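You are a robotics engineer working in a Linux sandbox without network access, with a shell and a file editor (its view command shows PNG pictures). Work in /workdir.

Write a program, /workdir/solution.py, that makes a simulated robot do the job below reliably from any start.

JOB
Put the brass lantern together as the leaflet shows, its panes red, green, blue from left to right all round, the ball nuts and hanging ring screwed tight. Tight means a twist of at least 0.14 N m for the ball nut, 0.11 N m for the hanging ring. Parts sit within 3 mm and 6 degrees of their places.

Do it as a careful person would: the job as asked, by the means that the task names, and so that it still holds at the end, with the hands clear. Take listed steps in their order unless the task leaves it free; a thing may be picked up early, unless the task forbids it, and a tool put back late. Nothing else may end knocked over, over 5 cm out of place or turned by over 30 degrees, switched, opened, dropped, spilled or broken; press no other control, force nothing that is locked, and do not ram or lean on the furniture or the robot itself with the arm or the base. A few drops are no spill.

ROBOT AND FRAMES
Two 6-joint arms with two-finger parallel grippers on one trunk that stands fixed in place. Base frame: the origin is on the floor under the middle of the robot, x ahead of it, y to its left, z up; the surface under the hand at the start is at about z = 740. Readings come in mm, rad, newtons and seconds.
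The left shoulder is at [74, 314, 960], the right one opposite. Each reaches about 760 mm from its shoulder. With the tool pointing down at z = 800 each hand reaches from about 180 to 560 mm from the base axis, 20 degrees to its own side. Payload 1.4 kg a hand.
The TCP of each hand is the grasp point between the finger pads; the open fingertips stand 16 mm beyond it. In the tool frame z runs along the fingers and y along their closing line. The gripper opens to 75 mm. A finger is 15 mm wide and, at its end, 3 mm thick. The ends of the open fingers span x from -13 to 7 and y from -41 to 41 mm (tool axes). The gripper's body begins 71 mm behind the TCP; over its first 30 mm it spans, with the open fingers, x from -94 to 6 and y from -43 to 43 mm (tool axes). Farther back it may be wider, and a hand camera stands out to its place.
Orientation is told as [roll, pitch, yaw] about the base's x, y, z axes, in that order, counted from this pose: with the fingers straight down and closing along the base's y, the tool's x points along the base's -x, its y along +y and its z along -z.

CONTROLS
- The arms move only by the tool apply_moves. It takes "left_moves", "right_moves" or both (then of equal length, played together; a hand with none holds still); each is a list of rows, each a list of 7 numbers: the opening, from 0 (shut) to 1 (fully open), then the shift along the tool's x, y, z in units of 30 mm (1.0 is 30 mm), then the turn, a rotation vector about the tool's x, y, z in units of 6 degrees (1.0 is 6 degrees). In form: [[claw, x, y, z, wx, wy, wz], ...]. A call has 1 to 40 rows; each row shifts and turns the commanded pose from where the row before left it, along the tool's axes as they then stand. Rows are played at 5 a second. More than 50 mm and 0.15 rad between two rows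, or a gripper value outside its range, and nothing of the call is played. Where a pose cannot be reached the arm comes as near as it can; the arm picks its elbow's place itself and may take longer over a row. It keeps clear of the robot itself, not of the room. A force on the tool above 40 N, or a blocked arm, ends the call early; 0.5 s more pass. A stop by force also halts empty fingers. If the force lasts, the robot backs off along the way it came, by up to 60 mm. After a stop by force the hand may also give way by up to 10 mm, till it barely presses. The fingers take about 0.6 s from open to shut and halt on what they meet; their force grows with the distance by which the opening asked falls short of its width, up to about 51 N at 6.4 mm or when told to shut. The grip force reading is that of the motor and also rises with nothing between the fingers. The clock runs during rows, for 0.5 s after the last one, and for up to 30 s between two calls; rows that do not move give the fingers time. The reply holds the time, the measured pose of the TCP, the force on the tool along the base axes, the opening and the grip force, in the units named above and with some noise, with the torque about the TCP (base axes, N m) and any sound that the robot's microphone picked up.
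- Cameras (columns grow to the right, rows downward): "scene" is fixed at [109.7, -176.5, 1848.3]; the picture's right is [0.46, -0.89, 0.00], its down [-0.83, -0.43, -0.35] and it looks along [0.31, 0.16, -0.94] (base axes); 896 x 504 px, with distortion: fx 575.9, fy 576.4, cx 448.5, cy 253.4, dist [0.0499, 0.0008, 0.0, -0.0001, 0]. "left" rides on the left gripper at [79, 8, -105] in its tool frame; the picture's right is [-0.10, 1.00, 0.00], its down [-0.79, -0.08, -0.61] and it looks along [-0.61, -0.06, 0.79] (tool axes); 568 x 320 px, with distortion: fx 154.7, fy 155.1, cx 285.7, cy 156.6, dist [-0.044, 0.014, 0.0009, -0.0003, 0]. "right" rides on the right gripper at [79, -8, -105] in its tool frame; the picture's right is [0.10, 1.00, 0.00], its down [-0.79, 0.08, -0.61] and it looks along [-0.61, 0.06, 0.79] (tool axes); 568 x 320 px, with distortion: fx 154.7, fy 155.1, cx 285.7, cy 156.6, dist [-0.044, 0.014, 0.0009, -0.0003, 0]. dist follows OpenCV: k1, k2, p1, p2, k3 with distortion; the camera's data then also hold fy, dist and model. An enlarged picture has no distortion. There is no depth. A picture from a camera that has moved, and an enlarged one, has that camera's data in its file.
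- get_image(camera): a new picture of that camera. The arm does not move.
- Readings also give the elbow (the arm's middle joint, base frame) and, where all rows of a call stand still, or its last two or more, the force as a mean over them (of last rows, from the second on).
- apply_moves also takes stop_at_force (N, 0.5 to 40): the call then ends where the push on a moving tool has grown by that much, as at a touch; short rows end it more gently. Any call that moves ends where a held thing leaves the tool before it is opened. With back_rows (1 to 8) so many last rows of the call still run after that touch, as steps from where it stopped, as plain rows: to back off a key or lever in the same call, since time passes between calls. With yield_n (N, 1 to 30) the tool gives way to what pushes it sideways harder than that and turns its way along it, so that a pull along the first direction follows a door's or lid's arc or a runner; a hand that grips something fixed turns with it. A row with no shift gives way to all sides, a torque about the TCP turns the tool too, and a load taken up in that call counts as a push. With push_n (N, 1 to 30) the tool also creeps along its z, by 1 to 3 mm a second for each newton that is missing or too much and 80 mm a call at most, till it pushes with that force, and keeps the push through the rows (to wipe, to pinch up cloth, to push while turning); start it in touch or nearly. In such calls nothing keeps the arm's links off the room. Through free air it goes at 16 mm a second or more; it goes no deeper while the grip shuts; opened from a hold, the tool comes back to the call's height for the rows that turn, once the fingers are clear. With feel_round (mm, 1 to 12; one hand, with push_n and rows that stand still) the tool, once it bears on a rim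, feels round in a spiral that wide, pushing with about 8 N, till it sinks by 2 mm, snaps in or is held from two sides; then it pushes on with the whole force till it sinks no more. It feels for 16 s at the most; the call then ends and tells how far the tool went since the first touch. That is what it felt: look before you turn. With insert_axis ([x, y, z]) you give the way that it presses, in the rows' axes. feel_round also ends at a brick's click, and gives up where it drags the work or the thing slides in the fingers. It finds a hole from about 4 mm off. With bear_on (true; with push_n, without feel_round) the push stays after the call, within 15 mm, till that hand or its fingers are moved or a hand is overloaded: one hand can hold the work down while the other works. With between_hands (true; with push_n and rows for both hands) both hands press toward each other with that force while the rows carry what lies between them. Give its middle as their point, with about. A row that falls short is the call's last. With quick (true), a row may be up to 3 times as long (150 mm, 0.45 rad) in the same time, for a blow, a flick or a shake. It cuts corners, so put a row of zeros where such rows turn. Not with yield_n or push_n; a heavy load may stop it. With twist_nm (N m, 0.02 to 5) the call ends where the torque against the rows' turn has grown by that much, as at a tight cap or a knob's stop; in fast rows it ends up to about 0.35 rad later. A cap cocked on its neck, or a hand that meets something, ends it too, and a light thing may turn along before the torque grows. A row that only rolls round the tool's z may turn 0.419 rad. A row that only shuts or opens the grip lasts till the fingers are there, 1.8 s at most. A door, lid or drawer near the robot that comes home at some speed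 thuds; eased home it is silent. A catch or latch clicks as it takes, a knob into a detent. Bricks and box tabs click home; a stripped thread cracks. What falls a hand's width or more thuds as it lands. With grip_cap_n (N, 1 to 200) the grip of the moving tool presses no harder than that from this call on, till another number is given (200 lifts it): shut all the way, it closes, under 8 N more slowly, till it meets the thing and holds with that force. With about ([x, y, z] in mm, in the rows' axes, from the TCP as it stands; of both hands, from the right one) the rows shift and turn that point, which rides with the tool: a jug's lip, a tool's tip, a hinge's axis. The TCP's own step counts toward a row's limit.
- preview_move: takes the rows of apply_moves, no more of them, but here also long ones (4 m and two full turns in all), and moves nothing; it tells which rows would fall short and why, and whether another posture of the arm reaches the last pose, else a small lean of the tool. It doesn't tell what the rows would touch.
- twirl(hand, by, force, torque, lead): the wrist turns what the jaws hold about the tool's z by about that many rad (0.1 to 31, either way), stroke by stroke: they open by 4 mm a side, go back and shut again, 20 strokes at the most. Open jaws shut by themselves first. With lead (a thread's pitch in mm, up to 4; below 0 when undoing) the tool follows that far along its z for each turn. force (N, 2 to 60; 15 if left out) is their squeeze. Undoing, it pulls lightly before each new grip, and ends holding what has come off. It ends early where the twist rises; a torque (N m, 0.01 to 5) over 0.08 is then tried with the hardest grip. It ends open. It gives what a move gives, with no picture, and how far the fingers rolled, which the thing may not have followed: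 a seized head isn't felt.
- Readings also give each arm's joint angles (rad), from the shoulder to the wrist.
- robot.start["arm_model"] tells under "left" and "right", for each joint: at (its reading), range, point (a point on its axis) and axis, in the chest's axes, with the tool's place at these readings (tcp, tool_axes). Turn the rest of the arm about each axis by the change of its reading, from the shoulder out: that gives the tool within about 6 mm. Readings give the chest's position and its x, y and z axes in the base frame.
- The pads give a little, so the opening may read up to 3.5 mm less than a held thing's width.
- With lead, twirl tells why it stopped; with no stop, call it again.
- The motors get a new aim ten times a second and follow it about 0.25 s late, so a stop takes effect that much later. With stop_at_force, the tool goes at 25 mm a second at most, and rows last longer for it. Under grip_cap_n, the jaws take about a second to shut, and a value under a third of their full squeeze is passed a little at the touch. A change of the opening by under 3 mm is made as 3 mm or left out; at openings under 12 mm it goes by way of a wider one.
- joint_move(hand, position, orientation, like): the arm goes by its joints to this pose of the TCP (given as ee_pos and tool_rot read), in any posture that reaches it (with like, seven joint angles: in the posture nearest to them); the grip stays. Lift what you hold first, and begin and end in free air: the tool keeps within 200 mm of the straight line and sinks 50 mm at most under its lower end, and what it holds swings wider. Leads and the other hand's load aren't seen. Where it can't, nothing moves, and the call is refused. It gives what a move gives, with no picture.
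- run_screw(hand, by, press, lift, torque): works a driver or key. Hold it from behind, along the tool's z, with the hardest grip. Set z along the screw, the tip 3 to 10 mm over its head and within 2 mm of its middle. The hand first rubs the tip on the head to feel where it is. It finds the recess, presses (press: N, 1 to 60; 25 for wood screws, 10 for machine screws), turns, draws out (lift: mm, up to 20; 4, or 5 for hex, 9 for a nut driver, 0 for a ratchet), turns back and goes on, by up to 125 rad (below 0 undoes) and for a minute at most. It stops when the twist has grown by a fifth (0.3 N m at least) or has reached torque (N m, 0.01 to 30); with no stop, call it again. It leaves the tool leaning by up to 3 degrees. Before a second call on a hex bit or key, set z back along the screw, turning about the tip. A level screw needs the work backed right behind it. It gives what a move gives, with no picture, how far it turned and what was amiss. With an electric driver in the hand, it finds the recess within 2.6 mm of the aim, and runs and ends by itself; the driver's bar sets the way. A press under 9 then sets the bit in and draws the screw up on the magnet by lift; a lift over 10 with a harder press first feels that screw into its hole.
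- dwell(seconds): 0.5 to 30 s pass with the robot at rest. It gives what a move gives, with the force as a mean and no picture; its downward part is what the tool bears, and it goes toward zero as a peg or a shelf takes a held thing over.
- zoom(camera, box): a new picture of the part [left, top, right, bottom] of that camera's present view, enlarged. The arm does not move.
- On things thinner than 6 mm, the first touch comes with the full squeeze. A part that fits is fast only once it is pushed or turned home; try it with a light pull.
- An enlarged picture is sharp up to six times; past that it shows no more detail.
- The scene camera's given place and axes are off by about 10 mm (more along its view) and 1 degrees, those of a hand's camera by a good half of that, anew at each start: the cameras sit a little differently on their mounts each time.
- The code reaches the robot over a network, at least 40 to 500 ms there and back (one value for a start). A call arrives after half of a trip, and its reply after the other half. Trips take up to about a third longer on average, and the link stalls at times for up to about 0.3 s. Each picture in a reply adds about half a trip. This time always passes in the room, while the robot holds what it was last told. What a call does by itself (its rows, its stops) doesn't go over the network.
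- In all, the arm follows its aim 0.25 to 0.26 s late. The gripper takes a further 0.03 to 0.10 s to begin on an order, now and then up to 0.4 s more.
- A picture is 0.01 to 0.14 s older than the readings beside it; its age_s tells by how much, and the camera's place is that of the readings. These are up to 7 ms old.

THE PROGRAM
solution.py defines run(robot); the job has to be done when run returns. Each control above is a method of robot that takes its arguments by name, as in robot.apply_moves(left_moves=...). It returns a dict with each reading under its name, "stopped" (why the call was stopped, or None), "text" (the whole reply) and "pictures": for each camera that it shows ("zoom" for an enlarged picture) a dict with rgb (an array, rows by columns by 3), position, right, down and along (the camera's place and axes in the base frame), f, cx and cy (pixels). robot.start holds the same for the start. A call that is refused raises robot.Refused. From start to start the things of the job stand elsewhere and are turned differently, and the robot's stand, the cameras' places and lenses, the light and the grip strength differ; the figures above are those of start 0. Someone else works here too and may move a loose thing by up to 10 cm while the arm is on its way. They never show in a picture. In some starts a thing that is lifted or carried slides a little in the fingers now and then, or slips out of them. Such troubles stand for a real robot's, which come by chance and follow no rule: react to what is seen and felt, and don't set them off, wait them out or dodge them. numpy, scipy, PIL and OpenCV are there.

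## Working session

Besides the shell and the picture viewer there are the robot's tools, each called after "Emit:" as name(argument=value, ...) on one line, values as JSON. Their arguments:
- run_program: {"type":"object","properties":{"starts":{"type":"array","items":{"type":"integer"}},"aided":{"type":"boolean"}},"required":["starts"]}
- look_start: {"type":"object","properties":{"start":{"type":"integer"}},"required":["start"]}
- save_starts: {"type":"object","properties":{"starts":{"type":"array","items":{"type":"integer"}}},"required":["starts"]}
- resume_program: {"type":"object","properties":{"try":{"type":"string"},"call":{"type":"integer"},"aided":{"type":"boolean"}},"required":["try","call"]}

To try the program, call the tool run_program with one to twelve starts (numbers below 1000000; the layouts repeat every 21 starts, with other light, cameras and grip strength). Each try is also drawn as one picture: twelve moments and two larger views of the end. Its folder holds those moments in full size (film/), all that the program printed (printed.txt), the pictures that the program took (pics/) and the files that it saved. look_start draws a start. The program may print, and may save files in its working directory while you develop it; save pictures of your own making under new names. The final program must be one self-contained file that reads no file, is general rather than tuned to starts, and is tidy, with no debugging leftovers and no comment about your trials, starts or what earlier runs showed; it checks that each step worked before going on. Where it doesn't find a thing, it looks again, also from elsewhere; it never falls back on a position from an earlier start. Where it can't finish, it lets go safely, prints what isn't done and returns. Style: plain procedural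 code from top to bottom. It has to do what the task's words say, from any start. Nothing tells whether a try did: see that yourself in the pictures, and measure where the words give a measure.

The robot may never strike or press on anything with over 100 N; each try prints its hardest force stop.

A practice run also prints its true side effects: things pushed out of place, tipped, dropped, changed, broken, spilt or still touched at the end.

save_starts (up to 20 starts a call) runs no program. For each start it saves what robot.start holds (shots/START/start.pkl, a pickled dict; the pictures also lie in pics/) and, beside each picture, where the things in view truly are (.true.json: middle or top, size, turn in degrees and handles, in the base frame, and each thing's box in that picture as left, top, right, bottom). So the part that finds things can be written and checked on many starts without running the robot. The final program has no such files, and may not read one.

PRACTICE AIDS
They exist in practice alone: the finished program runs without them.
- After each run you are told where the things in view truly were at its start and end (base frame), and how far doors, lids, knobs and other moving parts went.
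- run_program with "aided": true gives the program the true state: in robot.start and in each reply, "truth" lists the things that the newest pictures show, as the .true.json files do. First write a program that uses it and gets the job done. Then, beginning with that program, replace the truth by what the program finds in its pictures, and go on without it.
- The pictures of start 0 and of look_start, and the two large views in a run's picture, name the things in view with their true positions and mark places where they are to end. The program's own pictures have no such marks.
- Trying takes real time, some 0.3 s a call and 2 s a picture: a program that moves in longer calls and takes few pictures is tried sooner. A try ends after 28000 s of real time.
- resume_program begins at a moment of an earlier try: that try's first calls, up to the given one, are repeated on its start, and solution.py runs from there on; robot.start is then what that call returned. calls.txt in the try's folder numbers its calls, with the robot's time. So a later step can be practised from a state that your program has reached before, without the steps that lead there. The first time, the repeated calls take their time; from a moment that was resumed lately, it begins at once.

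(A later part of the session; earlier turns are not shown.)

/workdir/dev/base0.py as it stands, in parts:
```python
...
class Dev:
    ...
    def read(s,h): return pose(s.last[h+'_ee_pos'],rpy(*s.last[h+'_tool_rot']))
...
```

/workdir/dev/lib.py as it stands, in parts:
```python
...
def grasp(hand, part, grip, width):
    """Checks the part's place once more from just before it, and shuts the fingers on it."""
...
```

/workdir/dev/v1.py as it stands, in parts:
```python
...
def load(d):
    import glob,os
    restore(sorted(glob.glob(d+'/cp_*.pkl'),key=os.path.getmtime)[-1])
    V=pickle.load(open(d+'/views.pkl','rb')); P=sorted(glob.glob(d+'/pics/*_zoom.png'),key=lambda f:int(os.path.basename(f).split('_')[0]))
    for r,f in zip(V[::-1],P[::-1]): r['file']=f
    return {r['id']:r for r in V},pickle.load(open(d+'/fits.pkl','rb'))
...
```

```bash
cd /workdir; cat dev/src/80_build.py dev/src/90_main.py
```

```text
# ---------------------------------------------------------------- setting the parts in

# How far over its seat a part first meets what guides it, how far down it then goes,
# and how far from its axis the guiding happens.
ENTRY = {'cup': (6, 0, 0), 'candle': (21, 0, 0), 'pane': (112, 0, 26), 'crown': (17, 0, 63),
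         'dome': (8, 0, 40), 'nut': (9, 6, 0), 'ring': (9, 6, 0)}


def watch(hand, target, facing=None):
    """Brings this hand's camera to where it sees the target from the side, clear of where the other hand will go."""
    worker = tool_pose(other(hand))
    side = unit((shoulder(hand)[:3, 3] - target) * (1, 1, 0))
    if facing is not None:
        side = unit(side + np.copysign(1.2, side @ facing) * facing)
    swept = [drum(108, -200, -40, shift(z=-drop) @ worker) for drop in (0, 120)]
    return any(take_viewpoint(hand, target, distance, side + 0.45 * Z, spread, margin=15, keep_off=swept)
               for distance, spread in ((240, 0.3), (330, 0.6)))


def measure(hand, part, pose, target, turn=3 * DEG):
    """What is built so far and the part, fitted to what both cameras show round the target."""
    kind, frame = part['kind'], job['frame']
    views = [snap(eye, target, max(SIZE[kind] + 20, 50)) for eye in (hand, other(hand))]
    model = moved(MODELS['dome'], parts_of('dome')[0]['seat']) if kind == 'ring' else lantern()
    base = body(model, frame['pose'], at(target), 2.0, (2.0 if kind == 'ring' else 0.5) * DEG)
    found = loose_body(kind, pose, 3.0, turn)
    fit(views, [base, found], (8, 6, 4, 3, 2, 1.4, 1, 1), [0.01, 1.5])
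    if found['scores'][1] < 0.45 < base['score']:
        rival = search_near(views, part, pose, base)
        found = rival if rival['score'] > found['score'] + 0.06 else found
    if kind != 'ring' and base['score'] > 0.5:
        frame['pose'] = on_table(*base['pose'][:2, 3], heading_of(base['pose'][:3, 0]))
    return base, found


def search_near(views, part, pose, base):
    """The part's fit when it has slid or turned too far for its edges to be caught directly."""
    kind, rivals = part['kind'], []
    pivot, axis = (pose, Z) if kind == 'ring' else (tool_pose(views[0]['hand']), Y)
    for angle in np.array([0, -10, 10, -20, 20]) * DEG:
        turned = pivot @ spin(axis, angle) @ inv(pivot) @ pose
        turned = at(shift_to_edges(views[1], MODELS[kind], turned, 14)) @ turned
        rivals.append(loose_body(kind, turned, 5.0, 5 * DEG))
        fit(views, [dict(base), rivals[-1]], (6, 4, 3, 2, 1.4, 1), [0.01, 1.5])
    return max(rivals, key=lambda rival: rival['score'])


def steer(hand, part, seat, heights):
    """Brings the held part over its seat, down through the heights. Gives the seat's pose as this arm sees it, or None."""
    kind, heights, tries = part['kind'], list(heights), 0
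    place = job['frame']['pose'] @ seat
    while tries < 6:
        target = (place @ shift(z=heights[0] + (20 if kind == 'pane' else 0)))[:3, 3]
        base, found = measure(hand, part, held_pose(hand), target)
        if not holds(hand, part) or min(base['score'], found['scores'][1]) < 0.38:
            return None
        if kind == 'cup':
            found['pose'][:3, :3] = held_pose(hand)[:3, :3]
        if kind != 'cup' or found['scores'][0] > 0.42:
            part['grip'] = inv(found['pose']) @ tool_pose(hand)
        place, tries = base['pose'] @ seat, tries + 1
        error = untwist(inv(base['pose'] @ hover(kind, seat, heights[0])) @ held_pose(hand))
        miss = np.hypot(norm(error[:2]), ENTRY[kind][2] * error[5]) + 12 * norm(error[3:5])
        if len(heights) == 1 and abs(error[2]) < 2.5 and miss < 0.65 + 0.25 * tries:
            return place
        if len(heights) > 1 and miss < 3:
            heights, tries = heights[1:], 0
        gain = np.clip(1.2 - 0.2 * tries, 0.6, 1)
        goal = between(held_pose(hand), base['pose'] @ hover(kind, seat, heights[0]), [gain])[0]
        take_up_slack(hand)
        glide(hand, goal @ part['grip'], pace=0.2)
    return place if len(heights) == 1 and miss < 3.5 else None


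def height_over(hand, place):
    return (inv(place) @ held_pose(hand))[2, 3]


def enter(hand, part, place):
    """Dabs the part onto its place, each time a little elsewhere, until it goes in."""
    entry, end, _ = ENTRY[part['kind']]
    take_up_slack(hand)
    top, down = goal_pose(hand), shift(z=entry - 8 - height_over(hand, place))
    for attempt in range(7):
        aside = spin(Z, 2.4 * attempt) @ shift(0.5 * attempt ** 0.5) @ spin(Z, -2.4 * attempt) @ top
        glide(hand, *[aside, aside][:2 * attempt], down @ aside, pace=0.1)
        if height_over(hand, place) < max(entry - 3.5, end + 1):
            return True
    glide(hand, top)
    return False


def lower(hand, part, place):
    """Lowers a part that has entered, a little at a time. Tells whether it is far enough down to be let go."""
    end = ENTRY[part['kind']][1]
    for _ in range(8):
        height = height_over(hand, place)
        if height < end + 3:
            return True
        step = min(height - end + 1, 40 if height > 45 else 25)
        take_up_slack(hand)
        glide(hand, shift(z=-step) @ goal_pose(hand), pace=0.17)
        if height - height_over(hand, place) < step - 3:
            if height_over(hand, place) < end + (20 if part['kind'] == 'pane' else 5):
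                return True
            glide(hand, shift(z=step - height + height_over(hand, place)) @ goal_pose(hand))
    return False


def rise_to(hand, place, height):
    glide(hand, shift(z=height - height_over(hand, place)) @ goal_pose(hand), pace=0.2)


def bring_over(hand, part, seat):
    """Carries the held part to just above the frame. Gives the best way round for it, or None."""
    kind, seats = part['kind'], seats_like(part['kind'], seat)
    costs = seat_costs(hand, part, seats, part['grip'][None])[0]
    if costs.min() == np.inf:
        costs = seat_costs(hand, part, seats, part['grip'][None], -12)[0]
    seat = seats[costs.argmin()]
    over = job['frame']['pose'] @ hover(kind, seat, STAGES[kind][0])
    park(other(hand))
    if costs.min() == np.inf or not travel(hand, shift(z=4) @ over @ part['grip']):
        return None
    take_up_slack(hand)
    glide(hand, over @ part['grip'], pace=0.15)
    target = over[:3, 3] - Z * STAGES[kind][0] / 4
    return seat if watch(other(hand), target, over[:3, 1] if kind == 'pane' else None) else None


def release(hand, part, seat, place):
    """Lets go of the part and checks it. Takes it again if it lies just beside its seat."""
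    kind, tool, believed = part['kind'], goal_pose(hand), held_pose(hand)
    if kind == 'ring':
        seat = seat @ spin(Z, yaw_over(hand, place))
    let_go(hand, 75 if kind == 'ring' else part['width'] + 12, Z * {'cup': 110, 'candle': 85, 'ring': 8}.get(kind, 35))
    pose = job['frame']['pose'] @ seat
    base, found = measure(hand, part, pose, (pose @ shift(z=HEIGHT[kind] / 2))[:3, 3], 1 * DEG)
    part['pose'], error = found['pose'], untwist(inv(base['pose'] @ seat) @ found['pose'])
    if found['score'] < 0.35:
        return False
    if abs(error[2]) < 3 and abs(error[1]) < 4 and abs(error[0]) < 7 and norm(error[3:5]) < 5 * DEG:
        part['seat'] = seat
    elif kind not in TIGHT and norm(error[:2]) < 10 and norm(error[3:5]) < 12 * DEG:
        tool = at((found['pose'] - believed)[:3, 3]) @ tool
        glide(hand, shift(z=20) @ tool, tool, pace=0.2)
        if not shut_on(hand, part):
            let_go(hand, part['width'] + 12, Z * 60)
    return 'seat' in part


def set_in(hand, part, seat):
    """Sets the held part in. Tells whether it sits; if not, the hand may still hold it."""
    kind, heights = part['kind'], STAGES[part['kind']]
    seat = bring_over(hand, part, seat)
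    if seat is None:
        return False
    for _ in range(4):
        place = steer(hand, part, seat, heights)
        if place is None:
            break
        if enter(hand, part, place) and lower(hand, part, place):
            tight = kind not in TIGHT or screw(hand, part, seat, place)
            if release(hand, part, seat, place):
                if not tight:
                    raise RuntimeError('the %s is on, but did not get tight' % kind)
                return True
        if not still_holds(hand):
            return False
        heights = STAGES[kind][-2 if kind == 'cup' else -1:]
        rise_to(hand, place, heights[0])
    if still_holds(hand):
        rise_to(hand, job['frame']['pose'] @ seat, STAGES[kind][0] + 4)
    return False


def install(part, seat):
    """Picks the part and sets it in, as often as it takes."""
    hand = 'left' if part['kind'] in ('pane', 'nut', 'ring') else 'right'
    for _ in range(8):
        park(other(hand))
        locate(hand, part)
        if pick_for(hand, part, seat) is None:
            stand_up(hand, part)
        for attempt in range(3):
            if still_holds(hand):
                if attempt:
                    follow_frame(other(hand), 2)
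                if set_in(hand, part, seat):
                    return
        set_aside(hand)
    raise RuntimeError('the %s could not be set in' % part['kind'])


# ---------------------------------------------------------------- screwing

# The twist to give, well over what counts as tight, and what the wrist's own friction adds to its reading.
TIGHT = {'nut': 0.25, 'ring': 0.21}
WRIST_DRAG = 0.06


def sweep(hand, place):
    """The yaw about the place's axis at which a stroke can begin, and how far the hand can turn from there."""
    yaws = around(120)
    q = joints_for(hand, place @ screw_grip(yaws, 4))
    order = np.argsort(-SIDE[hand] * q[:, 5])
    run = max(np.split(order, np.flatnonzero(leeway(q[order]) < 0.01)), key=len)[1:]
    return yaws[run[0]], (len(run) - 1) * yaws[1]


def yaw_over(hand, place, near=0.0):
    return near + heading_of((inv(place @ spin(Z, near)) @ tool_pose(hand) @ DOWN)[:3, 0])


def roll(hand, place, start, end, height, **options):
    """Turns the hand about the place's axis from one yaw to the other."""
    count = int(abs(end - start) / 0.33) + 2
    speeds = np.minimum(np.minimum(np.arange(count) + 1, count - np.arange(count)) / 2, 1)
    yaws = start + (end - start) * np.cumsum(speeds) / speeds.sum()
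    return play(hand, list(joints_for(hand, place @ screw_grip(yaws, height))), quick=True, **options)


def twist_felt(hand):
    return job['readings'][hand + '_moment'][2] - WRIST_DRAG


def tighten(hand, kind, place, yaw, last):
    """Turns on in small steps with a hard grip. Gives the greatest twist felt."""
    set_fingers(hand, 0, grip_cap_n=60)
    felt = 0.0
    for step, end in enumerate(np.arange(yaw - 0.05, last, -0.05)[:14]):
        roll(hand, place, end + 0.05, end, -0.5)
        felt = max(felt, twist_felt(hand))
        if felt > TIGHT[kind] or (step > 5 and felt < 0.07):
            break
    return felt


def screw(hand, part, seat, place):
    """Screws the part down stroke by stroke, and tightens it. Tells whether it is tight."""
    kind, height = part['kind'], ENTRY[part['kind']][1]
    first, span = sweep(hand, place)
    stride = min(span - 0.5, PI) if kind == 'ring' else span - 0.4
    set_fingers(hand, 0, grip_cap_n=30)
    for stroke in range(24):
        start = yaw_over(hand, place, first - span / 2)
        free = start < first - stride or roll(hand, place, start, first - stride, height - 1.5, twist_nm=0.1)
        yaw = yaw_over(hand, place, first - span / 2)
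        height = max(height - (start - yaw) / (2 * PI), 0)
        if height < 1.5 and (not free or twist_felt(hand) > 0.08):
            if tighten(hand, kind, place, yaw, first - span) > 0.8 * TIGHT[kind]:
                return True
            yaw = yaw_over(hand, place, first - span / 2)
        set_fingers(hand, 54 if kind == 'ring' else 31)
        again = first if kind == 'nut' else yaw + PI if yaw + PI < first + 0.2 else yaw
        roll(hand, place, yaw, min(again, first), height)
        if stroke % 4 == 0 or height < 1:
            pose = place @ shift(z=height) @ spin(Z, again)
            base, found = measure(hand, part, pose, pose[:3, 3])
            place, offset = base['pose'] @ seat, (inv(base['pose'] @ seat) @ found['pose'])[:3, 3]
            if found['score'] < 0.3 or norm(offset[:2]) > 3:
                return False
            height = max(offset[2], 0)
            settle(hand, place @ screw_grip(min(again, first), height))
        set_fingers(hand, 0, grip_cap_n=30)
        if not holds(hand, part):
            return False
    return False


# ---------------------------------------------------------------- the job

def install_next(kind, seat, colour=None):
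    """Sets in the loose part of that kind that is easiest to get at."""
    loose = [part for part in parts_of(kind, colour) if 'seat' not in part]
    part = min(loose, key=lambda part: norm(middle_of(part) - shoulder('left')[:3, 3]))
    install(part, seat)


def get_ready():
    find_frame()
    follow_frame('left', 7)
    park('left')
    if not sight_frame('right', 7):
        follow_frame('right', 7)
    park('right')
    find_parts([{'kind': kind, 'colour': colour} for kind, colour in PARTS])
    map_room()
    fetch_frame()


def fit_panes():
    """The three panes at the back first, then those in front; seen from outside they run red, green, blue."""
    back = 2 * np.argmax((job['frame']['pose'] @ SIDES[1::2])[:, 0, 0])
    for index, colour in enumerate(('blue', 'red', 'green') * 2):
        install_next('pane', SIDES[(back + index) % 6] @ shift(SLOT, 0, FLOOR) @ spin(Z, PI / 2), colour)


def assemble():
    install_next('cup', shift(z=FLOOR))
    install_next('candle', shift(z=FLOOR + 3))
    fit_panes()
    install_next('crown', shift(z=POST_TOP))
    for stud in STUDS:
        install_next('nut', stud @ shift(z=POST_TOP + 8))
    install_next('dome', shift(z=POST_TOP))
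    install_next('ring', within_reach('left', shift(z=POST_TOP + 86)))


def run(robot):
    set_up(robot)
    try:
        get_ready()
        assemble()
        print('The lantern is put together.')
    except (RuntimeError, robot.Refused) as trouble:
        built = [part['kind'] for part in job['parts'] if 'seat' in part]
        left = [kind for index, (kind, _) in enumerate(PARTS) if [k for k, _ in PARTS[:index]].count(kind) >= built.count(kind)]
        print('Stopped: %s. Not built in: %s.' % (trouble, ', '.join(left) or 'nothing'))
    for hand in SIDE:
        try:
            set_aside(hand)
            park(hand)
        except (RuntimeError, robot.Refused) as trouble:
            print('The %s hand could not be cleared: %s.' % (hand, trouble))
```

```bash
cd /workdir; cat dev/log.py dev/e10.py dev/e9.py dev/tools.py dev/dog.py dev/mk.sh; ls runs/015_start2 runs/015_start24 | head -80
```

```text
# ---- logging wrappers
DEV['fits'] = []; DEV['lag'] = []; DEV['start'] = int(_os2.getcwd().split('start')[-1].split('_')[0]) if 'start' in _os2.getcwd() else -1
def _wrap(name, after):
    f = globals()[name]
    def g(*a, **k):
        r = f(*a, **k)
        try: after(r, *a, **k)
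        except Exception as e: print('log error', name, repr(e))
        return r
    globals()[name] = g
def _n(v): return ' '.join('%.1f' % x for x in v)
def _s(v): return '/'.join('%d' % (100 * x) for x in np.ravel(v))
_fit = fit
def fit(views, bodies, *a, **k):
    before = [{x: b[x] for x in ('pose', 'pivot', 'sigma')} for b in bodies]
    _fit(views, bodies, *a, **k)
    kinds = [next((n for n, m in MODELS.items() if m['faces'] is b['model']['faces']), 'lantern') for b in bodies]
    DEV['fits'].append(dict(by=_sy._getframe(1).f_code.co_name, ids=[v['id'] for v in views], kinds=kinds, before=before, after=[b['pose'] for b in bodies],
        scores=[b['score'] for b in bodies], each=[b['scores'] for b in bodies], seats=[(p['kind'], p['seat']) for p in job['parts'] if 'seat' in p], args=(a, k)))
_wrap('match', lambda r, *a: DEV.update(match=r))
_wrap('measure', lambda r, *a: DEV.setdefault('ms', []).append((DEV['calls'] - 1, r[0], dict(r[1], pose=r[1]['pose'].copy()), DEV['fits'][-1]['by'] == 'search_near')))
_locate = locate
def locate(h, p):
    c = DEV['calls']; b = middle_of(p); _locate(h, p)
    say('located', p['kind'], _n(middle_of(p)), 't%.0f' % (tilt_of(p['pose']) / DEG), 'off %.0f' % norm(middle_of(p) - b), _s(DEV['match']['scores']), 'SEARCHED' if DEV['calls'] - c > 5 else '')
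_wrap('grasp', lambda r, h, p, g, w: say('grasp' if r else 'GRASP FAILED', h[0], p['kind'], 'gap %.1f' % gap(h), _s(DEV['fits'][-1]['scores']), 'nudge', _n(DEV['nudge']), 'fit', _n(six(inv(DEV['fits'][-1]['before'][0]['pose']) @ DEV['fits'][-1]['after'][0])), 'p%.0f' % (180 - tilt_of(tool_pose(h)) / DEG)))
_wrap('shift_to_edges', lambda r, *a: DEV.update(nudge=r))
_wrap('put_down', lambda r, h, rest: say('put down', r, show(rest)))
_wrap('pull_frame', lambda r, s: say('pulled', s.round(), show(job['frame']['pose'])))
def _ms(seat):
    for c, b, f, s in DEV.pop('ms', []): print('    ', c, _n(six(inv(b['pose'] @ seat) @ f['pose'])), '|', _s(b['scores'] + f['scores']), 'WIDE' if s else '')
def _rel(r, h, p, seat, place): say('SEATED' if r else 'NOT SEATED', p['kind']); _ms(seat)
_wrap('release', _rel)
for _m in ('travel', 'take_viewpoint', 'lift', 'set_in', 'sight_frame', 'glide'):
    _wrap(_m, lambda r, *a, _m=_m, **k: r or say('failed:', _m, a[0], 'from', _sy._getframe(2).f_code.co_name))
_steer = steer
def steer(hand, part, seat, heights):
    g = part['grip']; r = _steer(hand, part, seat, heights)
    say('steer', 'grip change', _n(six(g @ inv(part['grip']))), '' if r is not None else 'FAILED'); _ms(seat)
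    return r
_install = install
def install(part, seat):
    DEV['n'] += 1; checkpoint('%d%s' % (DEV['n'], part['kind'])); _install(part, seat); save_views()
_height_over = height_over; DEV['hs'] = []
def height_over(hand, place):
    h = _height_over(hand, place); e = six(inv(place) @ held_pose(hand)).round(1)
    if not DEV['hs'] or DEV['hs'][-1][0] != DEV['calls']: DEV['hs'].append((DEV['calls'], '%.1f(%.1f %.1f F%.0f)' % (h, e[0], e[1], job['readings'][hand + '_wrist_force'][2])))
    return h
def _hs(name):
    def f(r, *a):
        if name == 'lower' or not r: say(name, r, ' '.join(x[1] for x in DEV['hs'])); DEV['hs'].clear()
    return f
_wrap('enter', _hs('enter')); _wrap('lower', _hs('lower'))
_wrap('tighten', lambda r, h, *a: say('tighten %.2f' % r, ' '.join(DEV.pop('tw', []))))
def _sc(r, h, p, seat, place): say('screw', r, ' '.join(DEV.pop('tw', []))); _ms(seat)
_wrap('screw', _sc)
_wrap('roll', lambda r, h, p, a, b, z, **k: b < a and DEV.setdefault('tw', []).append(('%.1f/' % z if z != -0.5 else '') + '%d%s' % (100 * twist_felt(h), '' if r else '!')))
_run = run; _get_ready = get_ready
def get_ready():
    _get_ready()
    for h in SIDE: print(h, _n(np.degrees(arms[h]['errors'][:6])), '|', _n(arms[h]['errors'][6:9]), '|', _n(arms[h]['errors'][12:15]))
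def run(robot):
    try: _run(robot)
    finally:
        say('end'); save_views(); print(' ' * 1500 + '.')
def tr(name, near):
    ts = [t for t in DEV['truth'] if t['name'] == NAMES[name]]
    t = min(ts, key=lambda t: norm(np.array(t['centre']) - near)) if ts else {}
    return {k: t.get(k) for k in ('centre', 'yaw', 'tilt')}
def screw(hand, part, seat, place):
    checkpoint('screw'); say('sweep', np.degrees(sweep(hand, place, 5)))
    first, span = sweep(hand, place, 5); span = min(span - 0.1, 3.5); first -= 0.05
    yaw = heading_of((inv(place) @ tool_pose(hand) @ DOWN)[:3, 0]); yaw = first - (first - yaw) % (2 * PI); h = height_over(hand, place); W = WIDTH[part['kind']]
    squeeze = 15; tight = 0
    for stroke in range(16):
        if stroke or yaw < first - 1:
            set_fingers(hand, W + 9); roll(hand, place, (yaw, first), (h, h)); yaw = first
            settle(hand, place @ shift(z=h + 19) @ spin(Z, yaw) @ DOWN)
            base, found = measure(hand, part, place @ shift(z=h), (place @ shift(z=h))[:3, 3]); place = base['pose'] @ seat
            e = six(inv(place) @ found['pose']); job['frame']['pose'] = base['pose']
            say('stroke', stroke, 'nut', e.round(2), np.array(found['scores']), 'tool', six(inv(place @ shift(z=h + 19) @ spin(Z, yaw) @ DOWN) @ tool_pose(hand)).round(1), 'frame', show(base['pose']), tr('nut', place[:3, 3]), tr('frame', place[:3, 3]))
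            if stroke > 1 and abs(h - e[2]) < 0.25 and h < 1: tight += 1; squeeze = (15, 15, 30, 60, 60)[tight]
            if tight == 4: break
            h = e[2]
            set_fingers(hand, 0, grip_cap_n=squeeze)
        out = []
        marks = np.linspace(yaw, first - span, 6 if h < 1.6 or stroke < 2 else 2)
        for a, b in zip(marks, marks[1:]):
            roll(hand, place, (a, b), (h - 1.5, h - 1.5)); r = job['readings']
            lag = six(inv(goal_pose(hand)) @ tool_pose(hand))
            out.append('M%.2f F%s lag%s' % (r[hand + '_moment'][2], np.round(r[hand + '_wrist_force']).astype(int).tolist(), lag[[0, 1, 2, 5]].round(1).tolist()))
        yaw = marks[-1]; say('  sq', squeeze, r[hand + '_finger_force'], gap(hand), ' | '.join(out))
def run(robot):
    try:
        restore('/workdir/runs/010_start5/cp_2nut.pkl', robot)
        install_next('nut', STUDS[0] @ shift(z=POST_TOP + 8))
    finally:
        say('end'); save_views()

# ================================================================ development only
import pickle as _pk, time as _tm, os as _os2, sys as _sy
np.set_printoptions(precision=2, suppress=True, linewidth=200)
DEV = {'calls': 0, 'views': [], 'truth': {}, 't0': _tm.time(), 'n': 0}
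_call = call
def call(control, **a):
    r = _call(control, **a); DEV['calls'] += 1
    if r.get('truth'): DEV['truth'] = r['truth']
    if r.get('stopped') or 'short' in r['text']:
        print('   !', control, r.get('stopped'), [l for l in r['text'].split('\n') if 'short' in l])
    if r.get('sound'): print('   sound', r['sound'])
    for l in r['text'].split('\n'):
        if 'sound' in l or 'heard' in l: print('   ~', l)
    return r
_make_view = make_view
def make_view(hand, picture):
    v = _make_view(hand, picture); v['rgb'] = picture['rgb']; v['id'] = DEV['calls']; v['truth'] = DEV['truth']
    DEV['views'].append({'hand': hand, 'picture': {k: x for k, x in picture.items() if k != 'rgb'}, 'id': v['id'], 'truth': DEV['truth'], 'errors': {h: arms[h]['errors'].copy() for h in SIDE},
                         'readings': {k: x for k, x in job['readings'].items() if k not in ('pictures', 'text', 'arm_model', 'truth')}})
    return v
def say(*a): print('[%d %.0fs r%.0f c%.0f]' % (DEV['calls'], job['readings']['t'], _tm.time() - DEV['t0'], _tm.process_time()), *a, flush=True)
def overlay(view, items, scale=1, gamma=.7):
    img = cv2.resize((255 * (view['rgb'][..., ::-1] / 255.) ** gamma).astype(np.uint8), None, fx=scale, fy=scale, interpolation=cv2.INTER_CUBIC)
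    if not items: return img
    C = inv(view['camera']); faces = apply(C, np.concatenate([apply(T, m['faces']) for m, T in items] + [view['blinds']]))
    for m, T in items:
        p, _ = outline(m, C @ T, 4 / scale * norm((C @ T)[:3, 3]) / view['lens'][0, 0]); p = p[p[:, 2] > 20]
        u = ((project(view['lens'], p) + .5) * scale - .5).round().astype(int); k = (u >= 0).all(1) & (u < img.shape[1::-1]).all(1)
        k[k] = ~hidden(p[k], faces); img[u[k, 1], u[k, 0]] = (255, 255, 0)
    return img
def sheet(ims, c, path='/tmp/a.png'):
    h = max(i.shape[0] for i in ims); w = max(i.shape[1] for i in ims)
    ims = [np.pad(i, ((0, h - i.shape[0]), (0, w - i.shape[1]), (0, 0))) for i in ims]; ims += [ims[0] * 0] * (-len(ims) % c)
    cv2.imwrite(path, np.vstack([np.hstack(ims[i:i + c]) for i in range(0, len(ims), c)]))
def checkpoint(name):
    say('checkpoint', name)
    _pk.dump(({k: v for k, v in job.items() if k != 'robot'}, arms, DEV['calls']), open('cp_%s.pkl' % name, 'wb'))
def restore(path, robot=None):
    DEV['dir'] = _os2.path.dirname(path); j, a, n = _pk.load(open(path, 'rb')); job.clear(); job.update(j); arms.update(a); DEV['calls'] = n; job['robot'] = robot
    if robot is not None: print('restored at call', n, 'offset', np.array(robot.start['left_ee_pos']) - job['readings']['left_ee_pos'] if 'left_ee_pos' in robot.start else None)
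def save_views(): _pk.dump(DEV['views'], open('views.pkl', 'wb')); _pk.dump(DEV.get('fits'), open('fits.pkl', 'wb')); _pk.dump(DEV.get('lag'), open('lag.pkl', 'wb'))
def replay(rec, errors=None):
    job['readings'] = rec['readings']; DEV['truth'] = rec['truth']; DEV['calls'] = rec['id']
    for h in SIDE: arms[h]['errors'] = (errors or rec['errors'])[h]
    pic = dict(rec['picture'])
    if 'rgb' not in pic: pic['rgb'] = cv2.imread(rec['file'])[..., ::-1]
    v = make_view(rec['hand'], pic); DEV['views'].clear(); return v
def show(T): return '%s tilt %.1f yaw %.1f' % (T[:3, 3].round(1), tilt_of(T) / DEG, heading_of(T[:3, 0]) / DEG)
def six(T): return untwist(T) / np.r_[1, 1, 1, DEG, DEG, DEG]
NAMES = {'frame': 'lantern frame', 'pane': 'lantern pane', 'cup': 'candle cup', 'candle': 'lantern candle', 'crown': 'crown plate', 'dome': 'lantern dome', 'nut': 'ball nut', 'ring': 'hanging ring'}
def versus(truth, parts=None):
    f = [t for t in truth if t['name'] == NAMES['frame']][0]; F = job['frame']['pose']
    dy = (np.radians(f['yaw']) - heading_of(F[:3, 0]) + PI / 3) % (2 * PI / 3) - PI / 3
    W = shift(*f['centre'][:2]) @ spin(Z, dy) @ shift(-F[0, 3], -F[1, 3]); out = ['frame yaw %.1f' % (dy / DEG)]
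    for p in parts or job['parts'][1:]:
        c = apply(W @ pose_of(p), MODELS[p['kind']]['faces'].reshape(-1, 3)); c = (c.min(0) + c.max(0)) / 2
        ts = [t for t in truth if t['name'] == NAMES[p['kind']]]
        if not ts: out.append(p['kind'] + ' ?'); continue
        t = min(ts, key=lambda t: norm(t['centre'] - c))
        out.append('%s%s %s t%.0f/%s' % (p['kind'], p['colour'][0] if p['kind'] == 'pane' else '', (c - t['centre']).round().astype(int).tolist(), tilt_of(pose_of(p)) / DEG, t.get('tilt', '')))
    return '; '.join(out)
import threading as _th, os as _os, signal as _sg, sys as _sys, faulthandler as _fh
_LIMIT=LIMIT
def _bark(*a): raise TimeoutError('watchdog')
try:
    _sg.signal(_sg.SIGALRM,_bark);_sg.alarm(_LIMIT)
except Exception as _e: print('no alarm',_e)
_fh.dump_traceback_later(_LIMIT+40,exit=True,file=open('hang.txt','w'))
#!/bin/bash
# mk.sh LIMIT extra.py : development build
cd /workdir/dev; cat src/*.py tools.py > lib.py
[ -n "$2" ] && (echo LIMIT=$1; cat dog.py lib.py ${@:2}) > ../solution.py; python3 -m py_compile lib.py ../solution.py
runs/015_start2:
calls.txt
cp_1cup.pkl
film
film.png
fits.pkl
hang.txt
lag.pkl
pics
printed.txt
solution.py
views.pkl

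runs/015_start24:
calls.txt
cp_10nut.pkl
cp_11nut.pkl
cp_12nut.pkl
cp_13dome.pkl
cp_14ring.pkl
cp_1cup.pkl
cp_2candle.pkl
cp_3pane.pkl
cp_4pane.pkl
cp_5pane.pkl
cp_6pane.pkl
cp_7pane.pkl
cp_8pane.pkl
cp_9crown.pkl
film
film.png
fits.pkl
hang.txt
lag.pkl
pics
printed.txt
solution.py
views.pkl
```

```bash
cd /workdir; cut -c1-220 runs/015_start2/printed.txt | tail -50; grep -n -i "stop\|force" runs/015_start24/printed.txt | cut -c1-250 | head
```

```text
[95 222s r205 c46] grasp r frame gap 24.2 59 nudge 0.0 -0.1 -0.5 fit -0.2 -0.8 0.7 0.3 -0.1 -0.2 p41
[102 239s r221 c48] pulled [-242.    0.    0.] [ 339.9 -110.3  740. ] tilt 0.0 yaw 20.2
[111 259s r235 c49] grasp l frame gap 24.0 65 nudge 1.2 0.0 -2.9 fit 1.1 1.6 1.1 0.2 0.2 0.3 p46
[117 277s r250 c50] pulled [-55. 220.   0.] [292.5 112.9 740. ] tilt 0.0 yaw 26.0
left -0.9 0.7 0.1 4.2 -1.4 -0.6 | 9.5 1.5 -4.0 | 3.5 -3.2 2.3
right 0.6 0.1 0.2 -2.5 -0.6 -0.5 | -9.5 -1.5 1.0 | 2.8 -4.2 7.7
[135 322s r287 c55] checkpoint 1cup
[140 333s r293 c56] located cup 452.1 -212.2 762.2 t1 off 4 57/62 
[147 348s r305 c56] grasp r cup gap 32.0 61 nudge 0.3 0.5 0.4 fit 0.3 -0.0 -0.3 -0.3 -0.6 0.0 p16
[148 350s r307 c56] failed: lift right from pick_for
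   ~ heard: thud
Stopped: not found: cup. Not built in: crown, dome, cup, candle, pane, pane, pane, pane, pane, pane, ring, nut, nut, nut.
[225 483s r420 c61] end
                                                                                                                                                                                                                            
2:   ! apply_moves stopped in row 26 (right hand): the force on the tool passed its limit at 40 N (the readings are from after the stop); the commanded pose is now the measured one []
130:   ! apply_moves stopped in row 8 (left hand): the torque grew by the amount asked; the commanded pose is now the measured one []
149:   ! apply_moves stopped in row 3 (left hand): the torque grew by the amount asked; the commanded pose is now the measured one []
172:   ! apply_moves stopped in row 8 (left hand): the torque grew by the amount asked; the commanded pose is now the measured one []
194:Stopped: the ring cannot be reached. Not built in: ring.
```

```bash
cd /workdir; head -12 runs/015_start24/printed.txt | cut -c1-220; tail -12 runs/015_start24/printed.txt | cut -c1-220; sed -n 130,156p runs/015_start2/calls.txt | cut -c1-200; ls runs/015_start2/pics | tail -60 | tr '\n' ' '; cat dev/v1.py
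```

```text
[57 139s r140 c34] grasp r frame gap 24.1 64 nudge 0.6 -0.4 -0.9 fit -0.2 0.1 -0.0 0.2 0.1 0.0 p29
   ! apply_moves stopped in row 26 (right hand): the force on the tool passed its limit at 40 N (the readings are from after the stop); the commanded pose is now the measured one []
[58 145s r146 c34] failed: glide right from pull_frame
[63 152s r154 c35] pulled [-235.    0.    0.] [434.3 -91.2 740. ] tilt 0.0 yaw 2.9
[71 165s r163 c36] grasp r frame gap 24.6 53 nudge -1.6 -5.1 -0.9 fit 0.2 -1.6 4.8 -1.3 -0.1 -0.2 p18
[77 178s r175 c37] pulled [-149.    0.    0.] [358.6 -63.3 740. ] tilt 0.0 yaw -12.5
[85 193s r185 c38] grasp l frame gap 24.1 56 nudge 0.5 -0.1 1.0 fit 0.0 -1.5 -1.1 -0.2 0.4 -0.4 p40
[92 205s r199 c40] pulled [-74.   0.   0.] [315.1 -38.7 740. ] tilt 0.0 yaw -35.9
[102 220s r209 c41] grasp l frame gap 24.1 57 nudge 0.0 0.0 -0.5 fit -0.3 0.8 0.4 -0.4 0.0 0.0 p47
[108 236s r222 c43] pulled [-30. 149.   0.] [288.4 112.7 740. ] tilt 0.0 yaw -32.6
left 0.5 0.4 0.9 0.8 0.8 -2.0 | -2.6 -1.0 0.6 | 3.5 2.2 -1.3
right 0.0 0.6 -0.0 3.5 1.3 -0.2 | 2.6 1.0 -2.2 | 0.6 1.5 -3.4
     829 -5.5 -0.5 42.5 0.3 0.5 0.3 | 59/65/53/47 
     832 0.4 0.4 43.0 -0.1 -0.1 -0.1 | 58/66/53/49 
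     835 0.8 0.7 11.7 -0.2 -0.1 0.2 | 58/64/54/51 
     838 -0.2 -0.5 11.1 -0.3 0.2 0.1 | 59/65/53/54 
[840 1465s r1605 c107] lower True 11.1(-0.2 -0.5 F1) 1.0(-0.5 0.2 F-2)
[844 1467s r1609 c108] SEATED dome
     843 0.4 0.1 1.0 0.3 -0.0 0.2 | 61/64/52/53 
[844 1467s r1609 c108] checkpoint 14ring
[849 1481s r1619 c109] located ring 550.3 464.0 751.4 t111 off 3 58/56 
Stopped: the ring cannot be reached. Not built in: ring.
[851 1486s r1622 c109] end
                                                                                                                                                                                                                            
130 313.2 s apply_moves
131 313.5 s zoom
132 318.9 s apply_moves
133 319.2 s zoom
134 322.4 s apply_moves
135 322.7 s zoom
136 324.6 s apply_moves
137 329.1 s apply_moves
138 329.4 s zoom
139 332.7 s apply_moves
140 333.0 s zoom
141 334.5 s apply_moves
142 337.1 s apply_moves
143 337.4 s zoom
144 339.2 s apply_moves
145 340.3 s apply_moves
146 342.1 s apply_moves
147 347.9 s apply_moves
148 349.9 s apply_moves
149 351.0 s apply_moves
150 353.5 s apply_moves
151 353.8 s zoom
152 357.2 s apply_moves
153 357.6 s zoom
154 360.3 s apply_moves
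155 360.6 s zoom
156 363.8 s apply_moves
197_zoom.json 197_zoom.png 199_zoom.json 199_zoom.png 201_zoom.json 201_zoom.png 203_zoom.json 203_zoom.png 205_zoom.json 205_zoom.png 207_zoom.json 207_zoom.png 209_zoom.json 209_zoom.png 212_zoom.json 212_zoom.png 214_zoom.json 214_zoom.png 216_zoom.json 216_zoom.png 218_zoom.json 218_zoom.png 220_zoom.json 220_zoom.png 222_zoom.json 222_zoom.png 224_zoom.json 224_zoom.png 227_zoom.json 227_zoom.png 229_zoom.json 229_zoom.png 231_zoom.json 231_zoom.png 233_zoom.json 233_zoom.png 235_zoom.json 235_zoom.png 237_zoom.json 237_zoom.png 239_zoom.json 239_zoom.png 242_zoom.json 242_zoom.png 244_zoom.json 244_zoom.png 246_zoom.json 246_zoom.png 248_zoom.json 248_zoom.png 250_zoom.json 250_zoom.png 252_zoom.json 252_zoom.png 254_zoom.json 254_zoom.png 256_zoom.json 256_zoom.png 259_zoom.json 259_zoom.png """v1.py RUNDIR scale cols ids... : overlays of the fits that used these views"""
from lib import *
import pickle,sys
def load(d):
    import glob,os
    restore(sorted(glob.glob(d+'/cp_*.pkl'),key=os.path.getmtime)[-1])
    V=pickle.load(open(d+'/views.pkl','rb')); P=sorted(glob.glob(d+'/pics/*_zoom.png'),key=lambda f:int(os.path.basename(f).split('_')[0]))
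    for r,f in zip(V[::-1],P[::-1]): r['file']=f
    return {r['id']:r for r in V},pickle.load(open(d+'/fits.pkl','rb'))
def models(f): return [joined(MODELS['frame'],*[moved(MODELS[k],s) for k,s in f['seats']]) if k=='lantern' else MODELS[k] for k in f['kinds']]
if __name__=='__main__':
    R,F=load('../runs/'+sys.argv[1]); ims=[]
    for i in sys.argv[4:]:
        raw=i.endswith('r'); i=int(i.rstrip('r')); v=replay(R[i]); f=[f for f in F if i in f['ids']]
        im=overlay(v,[] if raw or not f else list(zip(models(f[-1]),f[-1]['after'])),float(sys.argv[2])); cv2.putText(im,str(i),(5,20),0,.6,(0,255,255),2); ims.append(im)
    sheet(ims,int(sys.argv[3]))
```

View /workdir/runs/015_start2/film.png

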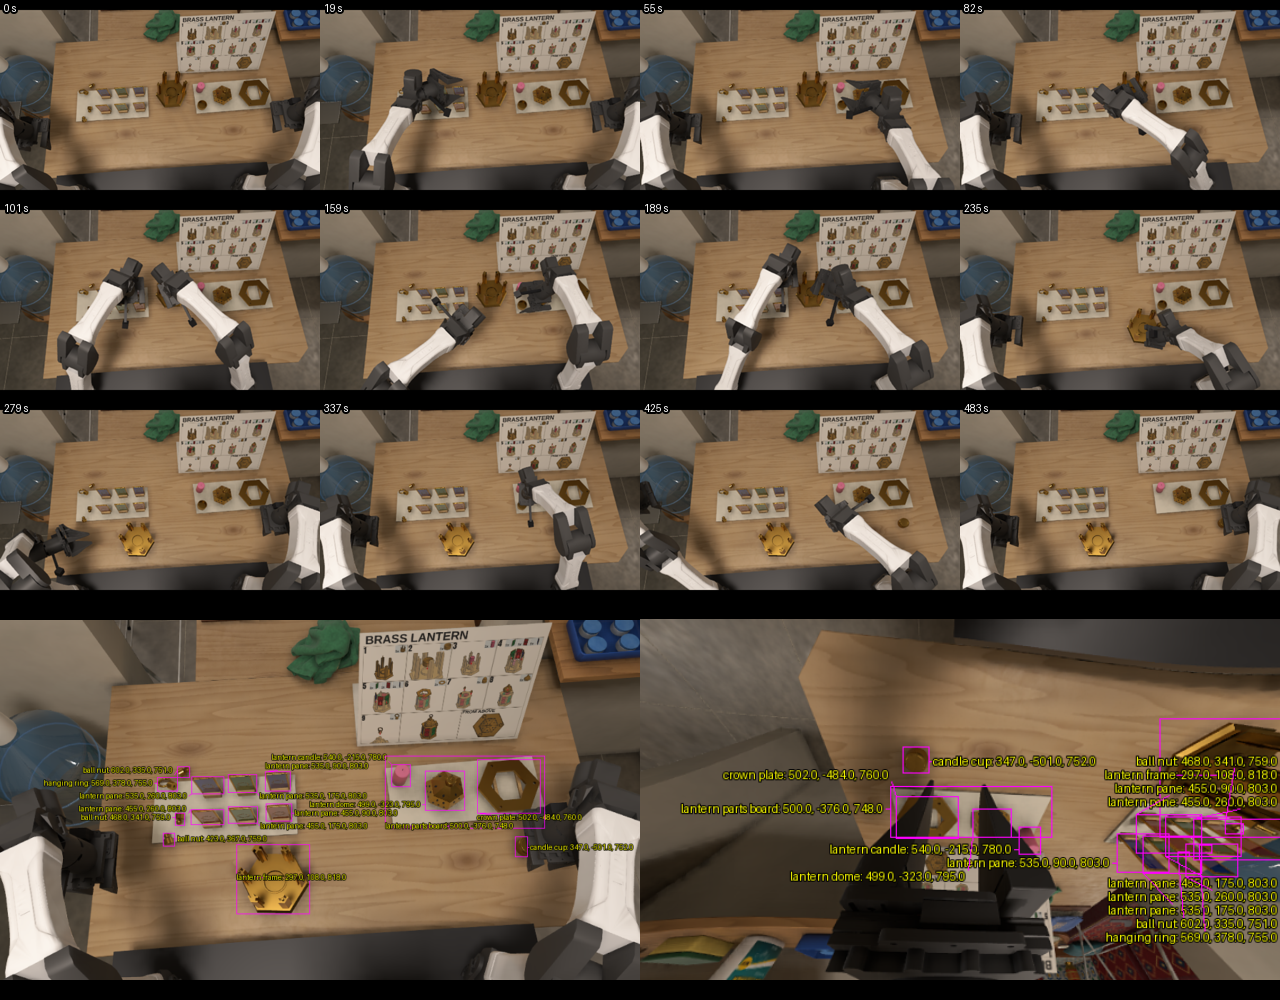

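```bash
cd /workdir/dev; cat > /tmp/q.py <<'E'
import pickle
V=pickle.load(open('/workdir/runs/015_start2/views.pkl','rb'))
for v in V:
    if 138<=v['id']<=175: print(v['id'], v['hand'], v['readings']['right_grip_width'], v['readings']['right_finger_force'], v['readings']['right_ee_pos'])
E
python3 /tmp/q.py; rm -f /tmp/a.png; python3 v1.py 015_start2 0.75 3 143 151r 153r 155r 157r 159r
```

```text
138 right 42.5 0.0 [447.2, -151.5, 821.0]
140 right 42.5 0.0 [463.2, -225.1, 841.6]
143 right 10.5 0.0 [437.3, -215.4, 823.9]
151 right 36.5 0.0 [447.4, -226.0, 845.6]
153 right 36.5 0.0 [457.9, -240.7, 823.9]
155 right 36.5 0.1 [381.3, -103.7, 840.7]
157 right 36.5 0.1 [412.7, -255.7, 892.7]
159 right 36.5 0.1 [433.0, -131.5, 800.8]
161 right 36.5 0.0 [461.5, -236.0, 841.7]
163 right 36.5 0.0 [307.5, -127.0, 864.7]
165 right 36.5 0.1 [363.3, -261.2, 911.6]
167 right 36.5 0.1 [410.2, -136.8, 792.5]
169 right 36.5 0.0 [398.8, -198.5, 834.3]
171 right 36.5 0.1 [428.5, -530.4, 955.3]
173 right 36.5 0.1 [436.4, -374.1, 958.7]
175 right 36.5 0.0 [381.7, -194.1, 932.2]
```

View /tmp/a.png

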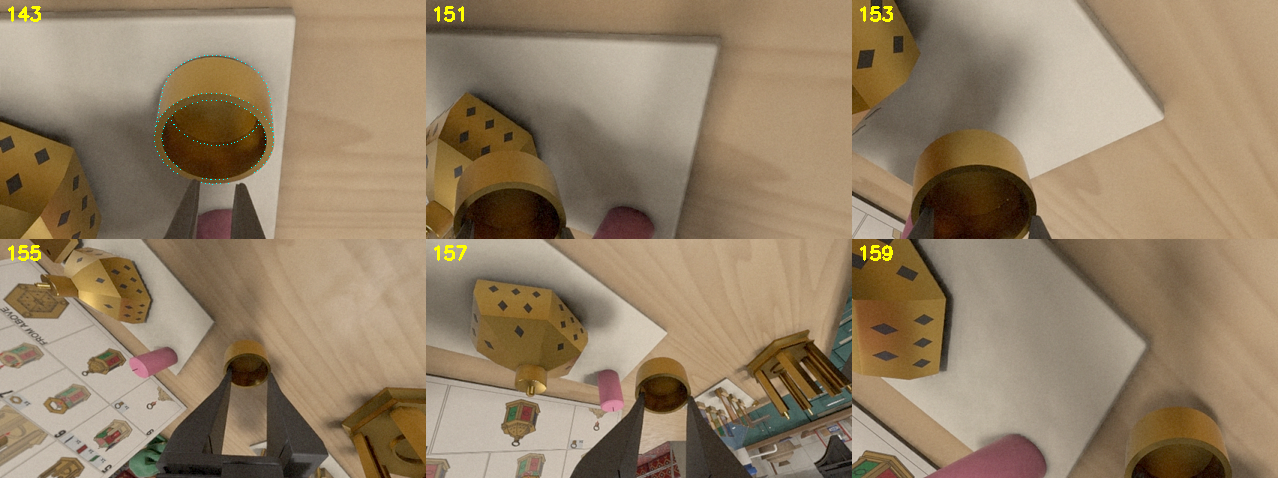

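```bash
cd /workdir/dev; cat > /tmp/q.py <<'E'
import pickle,glob,re
for d in sorted(glob.glob('/workdir/runs/01*')):
    try: V=pickle.load(open(d+'/views.pkl','rb')); T=open(d+'/printed.txt').read()
    except Exception as e: continue
    for m in re.finditer(r'\[(\d+) .*grasp.* cup gap ([\d.]+)',T):
        n=int(m.group(1)); print(d[-12:],n,m.group(2),[(v['id'],v['readings']['right_grip_width'],v['readings']['right_finger_force']) for v in V if n<v['id']<n+26 and v['hand']=='right'])
E
python3 /tmp/q.py; sed -n 12,30p ../runs/015_start24/printed.txt | cut -c1-200
```

```text
s/015_start2 147 32.0 [(151, 36.5, 0.0), (153, 36.5, 0.0), (155, 36.5, 0.1), (157, 36.5, 0.1), (159, 36.5, 0.1), (161, 36.5, 0.0), (163, 36.5, 0.0), (165, 36.5, 0.1), (167, 36.5, 0.1), (169, 36.5, 0.0), (171, 36.5, 0.1)]
/015_start24 145 31.3 [(151, 31.5, 0.0), (154, 31.5, 0.1), (157, 31.5, 0.0), (160, 31.5, 0.0), (163, 31.5, 0.2), (166, 31.5, 0.1)]
right 0.0 0.6 -0.0 3.5 1.3 -0.2 | 2.6 1.0 -2.2 | 0.6 1.5 -3.4
[126 277s r257 c49] checkpoint 1cup
[139 298s r273 c50] located cup 355.9 -170.1 752.9 t1 off 45 55/59 SEARCHED
[145 311s r283 c50] grasp r cup gap 31.3 56 nudge -0.9 1.3 -0.8 fit -0.4 0.0 1.1 -0.1 -0.2 -0.0 p16
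[167 337s r314 c52] steer grip change -3.9 -0.2 -2.7 -0.0 0.0 -0.0 
     151 -1.9 2.9 133.6 0.2 4.3 0.3 | 62/60/52/56 
     154 -2.6 0.2 134.2 0.3 4.7 0.3 | 62/61/53/58 
     157 4.2 -1.8 51.2 -0.5 4.5 -0.2 | 61/57/52/55 
     160 -0.6 0.6 46.6 -0.1 5.1 -0.2 | 61/56/45/53 
     163 0.1 0.2 14.4 0.1 2.6 0.1 | 59/54/27/49 
     166 0.0 0.6 10.7 -0.9 5.3 0.2 | 60/53/34/47 
[168 340s r316 c52] lower True 10.7(-0.2 0.5 F-1) 0.6(0.5 0.5 F4)
[172 344s r321 c52] SEATED cup
     171 0.6 1.4 0.1 0.3 1.2 -0.1 | 59/56/36/55 
[172 344s r321 c52] checkpoint 2candle
[177 356s r330 c53] located candle 527.5 -171.9 780.0 t1 off 3 51/60 
[185 370s r338 c54] grasp r candle gap 35.1 57 nudge 0.4 0.3 -0.0 fit -0.8 0.2 1.0 -1.0 0.1 0.0 p18
[201 393s r364 c55] steer grip change -0.1 -2.9 -0.9 -0.1 1.9 -0.0 
     191 0.8 -3.2 131.9 -0.4 1.9 0.0 | 64/63/51/54 
```

```bash
cd /workdir/runs; for d in */; do echo $d $(stat -c %y $d/solution.py | cut -c12-19) $(stat -c %y $d/film.png 2>/dev/null| cut -c12-19) $(tail -1 $d/calls.txt 2>/dev/null); done; nproc; free -m; ps aux | head -20
```

```text
002_start0/ 18:18:02 00:00:00 10 1.5 s zoom
003_start0/ 18:20:32 00:00:00 29 29.9 s get_image
004_start0/ 18:27:23
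004_start2/ 18:27:22 00:00:00 165 189.0 s zoom
005_start2/ 02:25:41 00:00:00 129 221.8 s get_image
006_start2/ 02:37:46 00:00:00 124 142.7 s dwell
007_start2/ 02:41:25 00:00:00 451 140.8 s preview_move
008_start10/ 02:50:50 00:00:00 48 85.1 s apply_moves
008_start2/ 02:50:51 00:00:00 48 100.2 s apply_moves
009_start0/ 02:54:35 00:00:00 86 161.5 s zoom
009_start2/ 02:54:32 00:00:00 86 180.2 s zoom
010_start0/ 03:18:06 00:00:00 218 384.0 s zoom
010_start2/ 03:18:05 00:00:00 302 591.5 s zoom
010_start3/ 03:18:04 00:00:00 201 405.2 s zoom
010_start5/ 03:18:05 00:00:00 232 432.6 s zoom
011_start2/ 03:34:45 00:00:00 102 231.7 s dwell
011_start5/ 03:34:45 00:00:00 102 207.9 s dwell
012_start0/ 03:42:20 00:00:00 340 596.8 s apply_moves
013_start5/ 04:00:25 00:00:00 346 570.3 s apply_moves
014_start0/ 04:17:06 00:00:00 972 1580.9 s apply_moves
014_start2/ 04:17:05 00:00:00 478 895.9 s zoom
015_start2/ 05:15:03 00:00:00 225 482.9 s apply_moves
015_start24/ 05:15:03 00:00:00 851 1486.1 s apply_moves
2
               total        used        free      shared  buff/cache   available
Mem:            3984         295        3620          13         291        3688
Swap:              0           0           0
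USER       PID %CPU %MEM    VSZ   RSS TTY      STAT START   TIME COMMAND
root         1  0.1  0.3  65908 13492 ?        S<Ll Dec27   1:22 /process_api --firecracker-init --addr 0.0.0.0:2024 --max-ws-buffer-size 32768 --block-local-connections --log-vsock-port 5002 --control-vsock-port 5001 --listen-vsock-port 2024 --tcp-readiness-only --auth-required
root         2  0.0  0.0      0     0 ?        S    Dec27   0:00 [kthreadd]
root         3  0.0  0.0      0     0 ?        S    Dec27   0:00 [pool_workqueue_release]
root         4  0.0  0.0      0     0 ?        I<   Dec27   0:00 [kworker/R-rcu_gp]
root         5  0.0  0.0      0     0 ?        I<   Dec27   0:00 [kworker/R-sync_wq]
root         6  0.0  0.0      0     0 ?        I<   Dec27   0:00 [kworker/R-kvfree_rcu_reclaim]
root         7  0.0  0.0      0     0 ?        I<   Dec27   0:00 [kworker/R-slub_flushwq]
root         8  0.0  0.0      0     0 ?        I<   Dec27   0:00 [kworker/R-netns]
root        10  0.0  0.0      0     0 ?        I<   Dec27   0:00 [kworker/0:0H-kblockd]
root        13  0.0  0.0      0     0 ?        I<   Dec27   0:00 [kworker/R-mm_percpu_wq]
root        14  0.0  0.0      0     0 ?        S    Dec27   0:00 [ksoftirqd/0]
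root        15  0.0  0.0      0     0 ?        I    Dec27   0:02 [rcu_preempt]
root        16  0.0  0.0      0     0 ?        S    Dec27   0:00 [rcu_exp_par_gp_kthread_worker/0]
root        17  0.0  0.0      0     0 ?        S    Dec27   0:00 [rcu_exp_gp_kthread_worker]
root        18  0.0  0.0      0     0 ?        S    Dec27   0:00 [migration/0]
root        19  0.0  0.0      0     0 ?        I<   Dec27   0:00 [kworker/R-vmap_drain]
root        20  0.0  0.0      0     0 ?        I<   Dec27   0:00 [kworker/R-vmap_drain_helpers]
root        21  0.0  0.0      0     0 ?        S    Dec27   0:00 [cpuhp/0]
root        22  0.0  0.0      0     0 ?        S    Dec27   0:00 [cpuhp/1]
```

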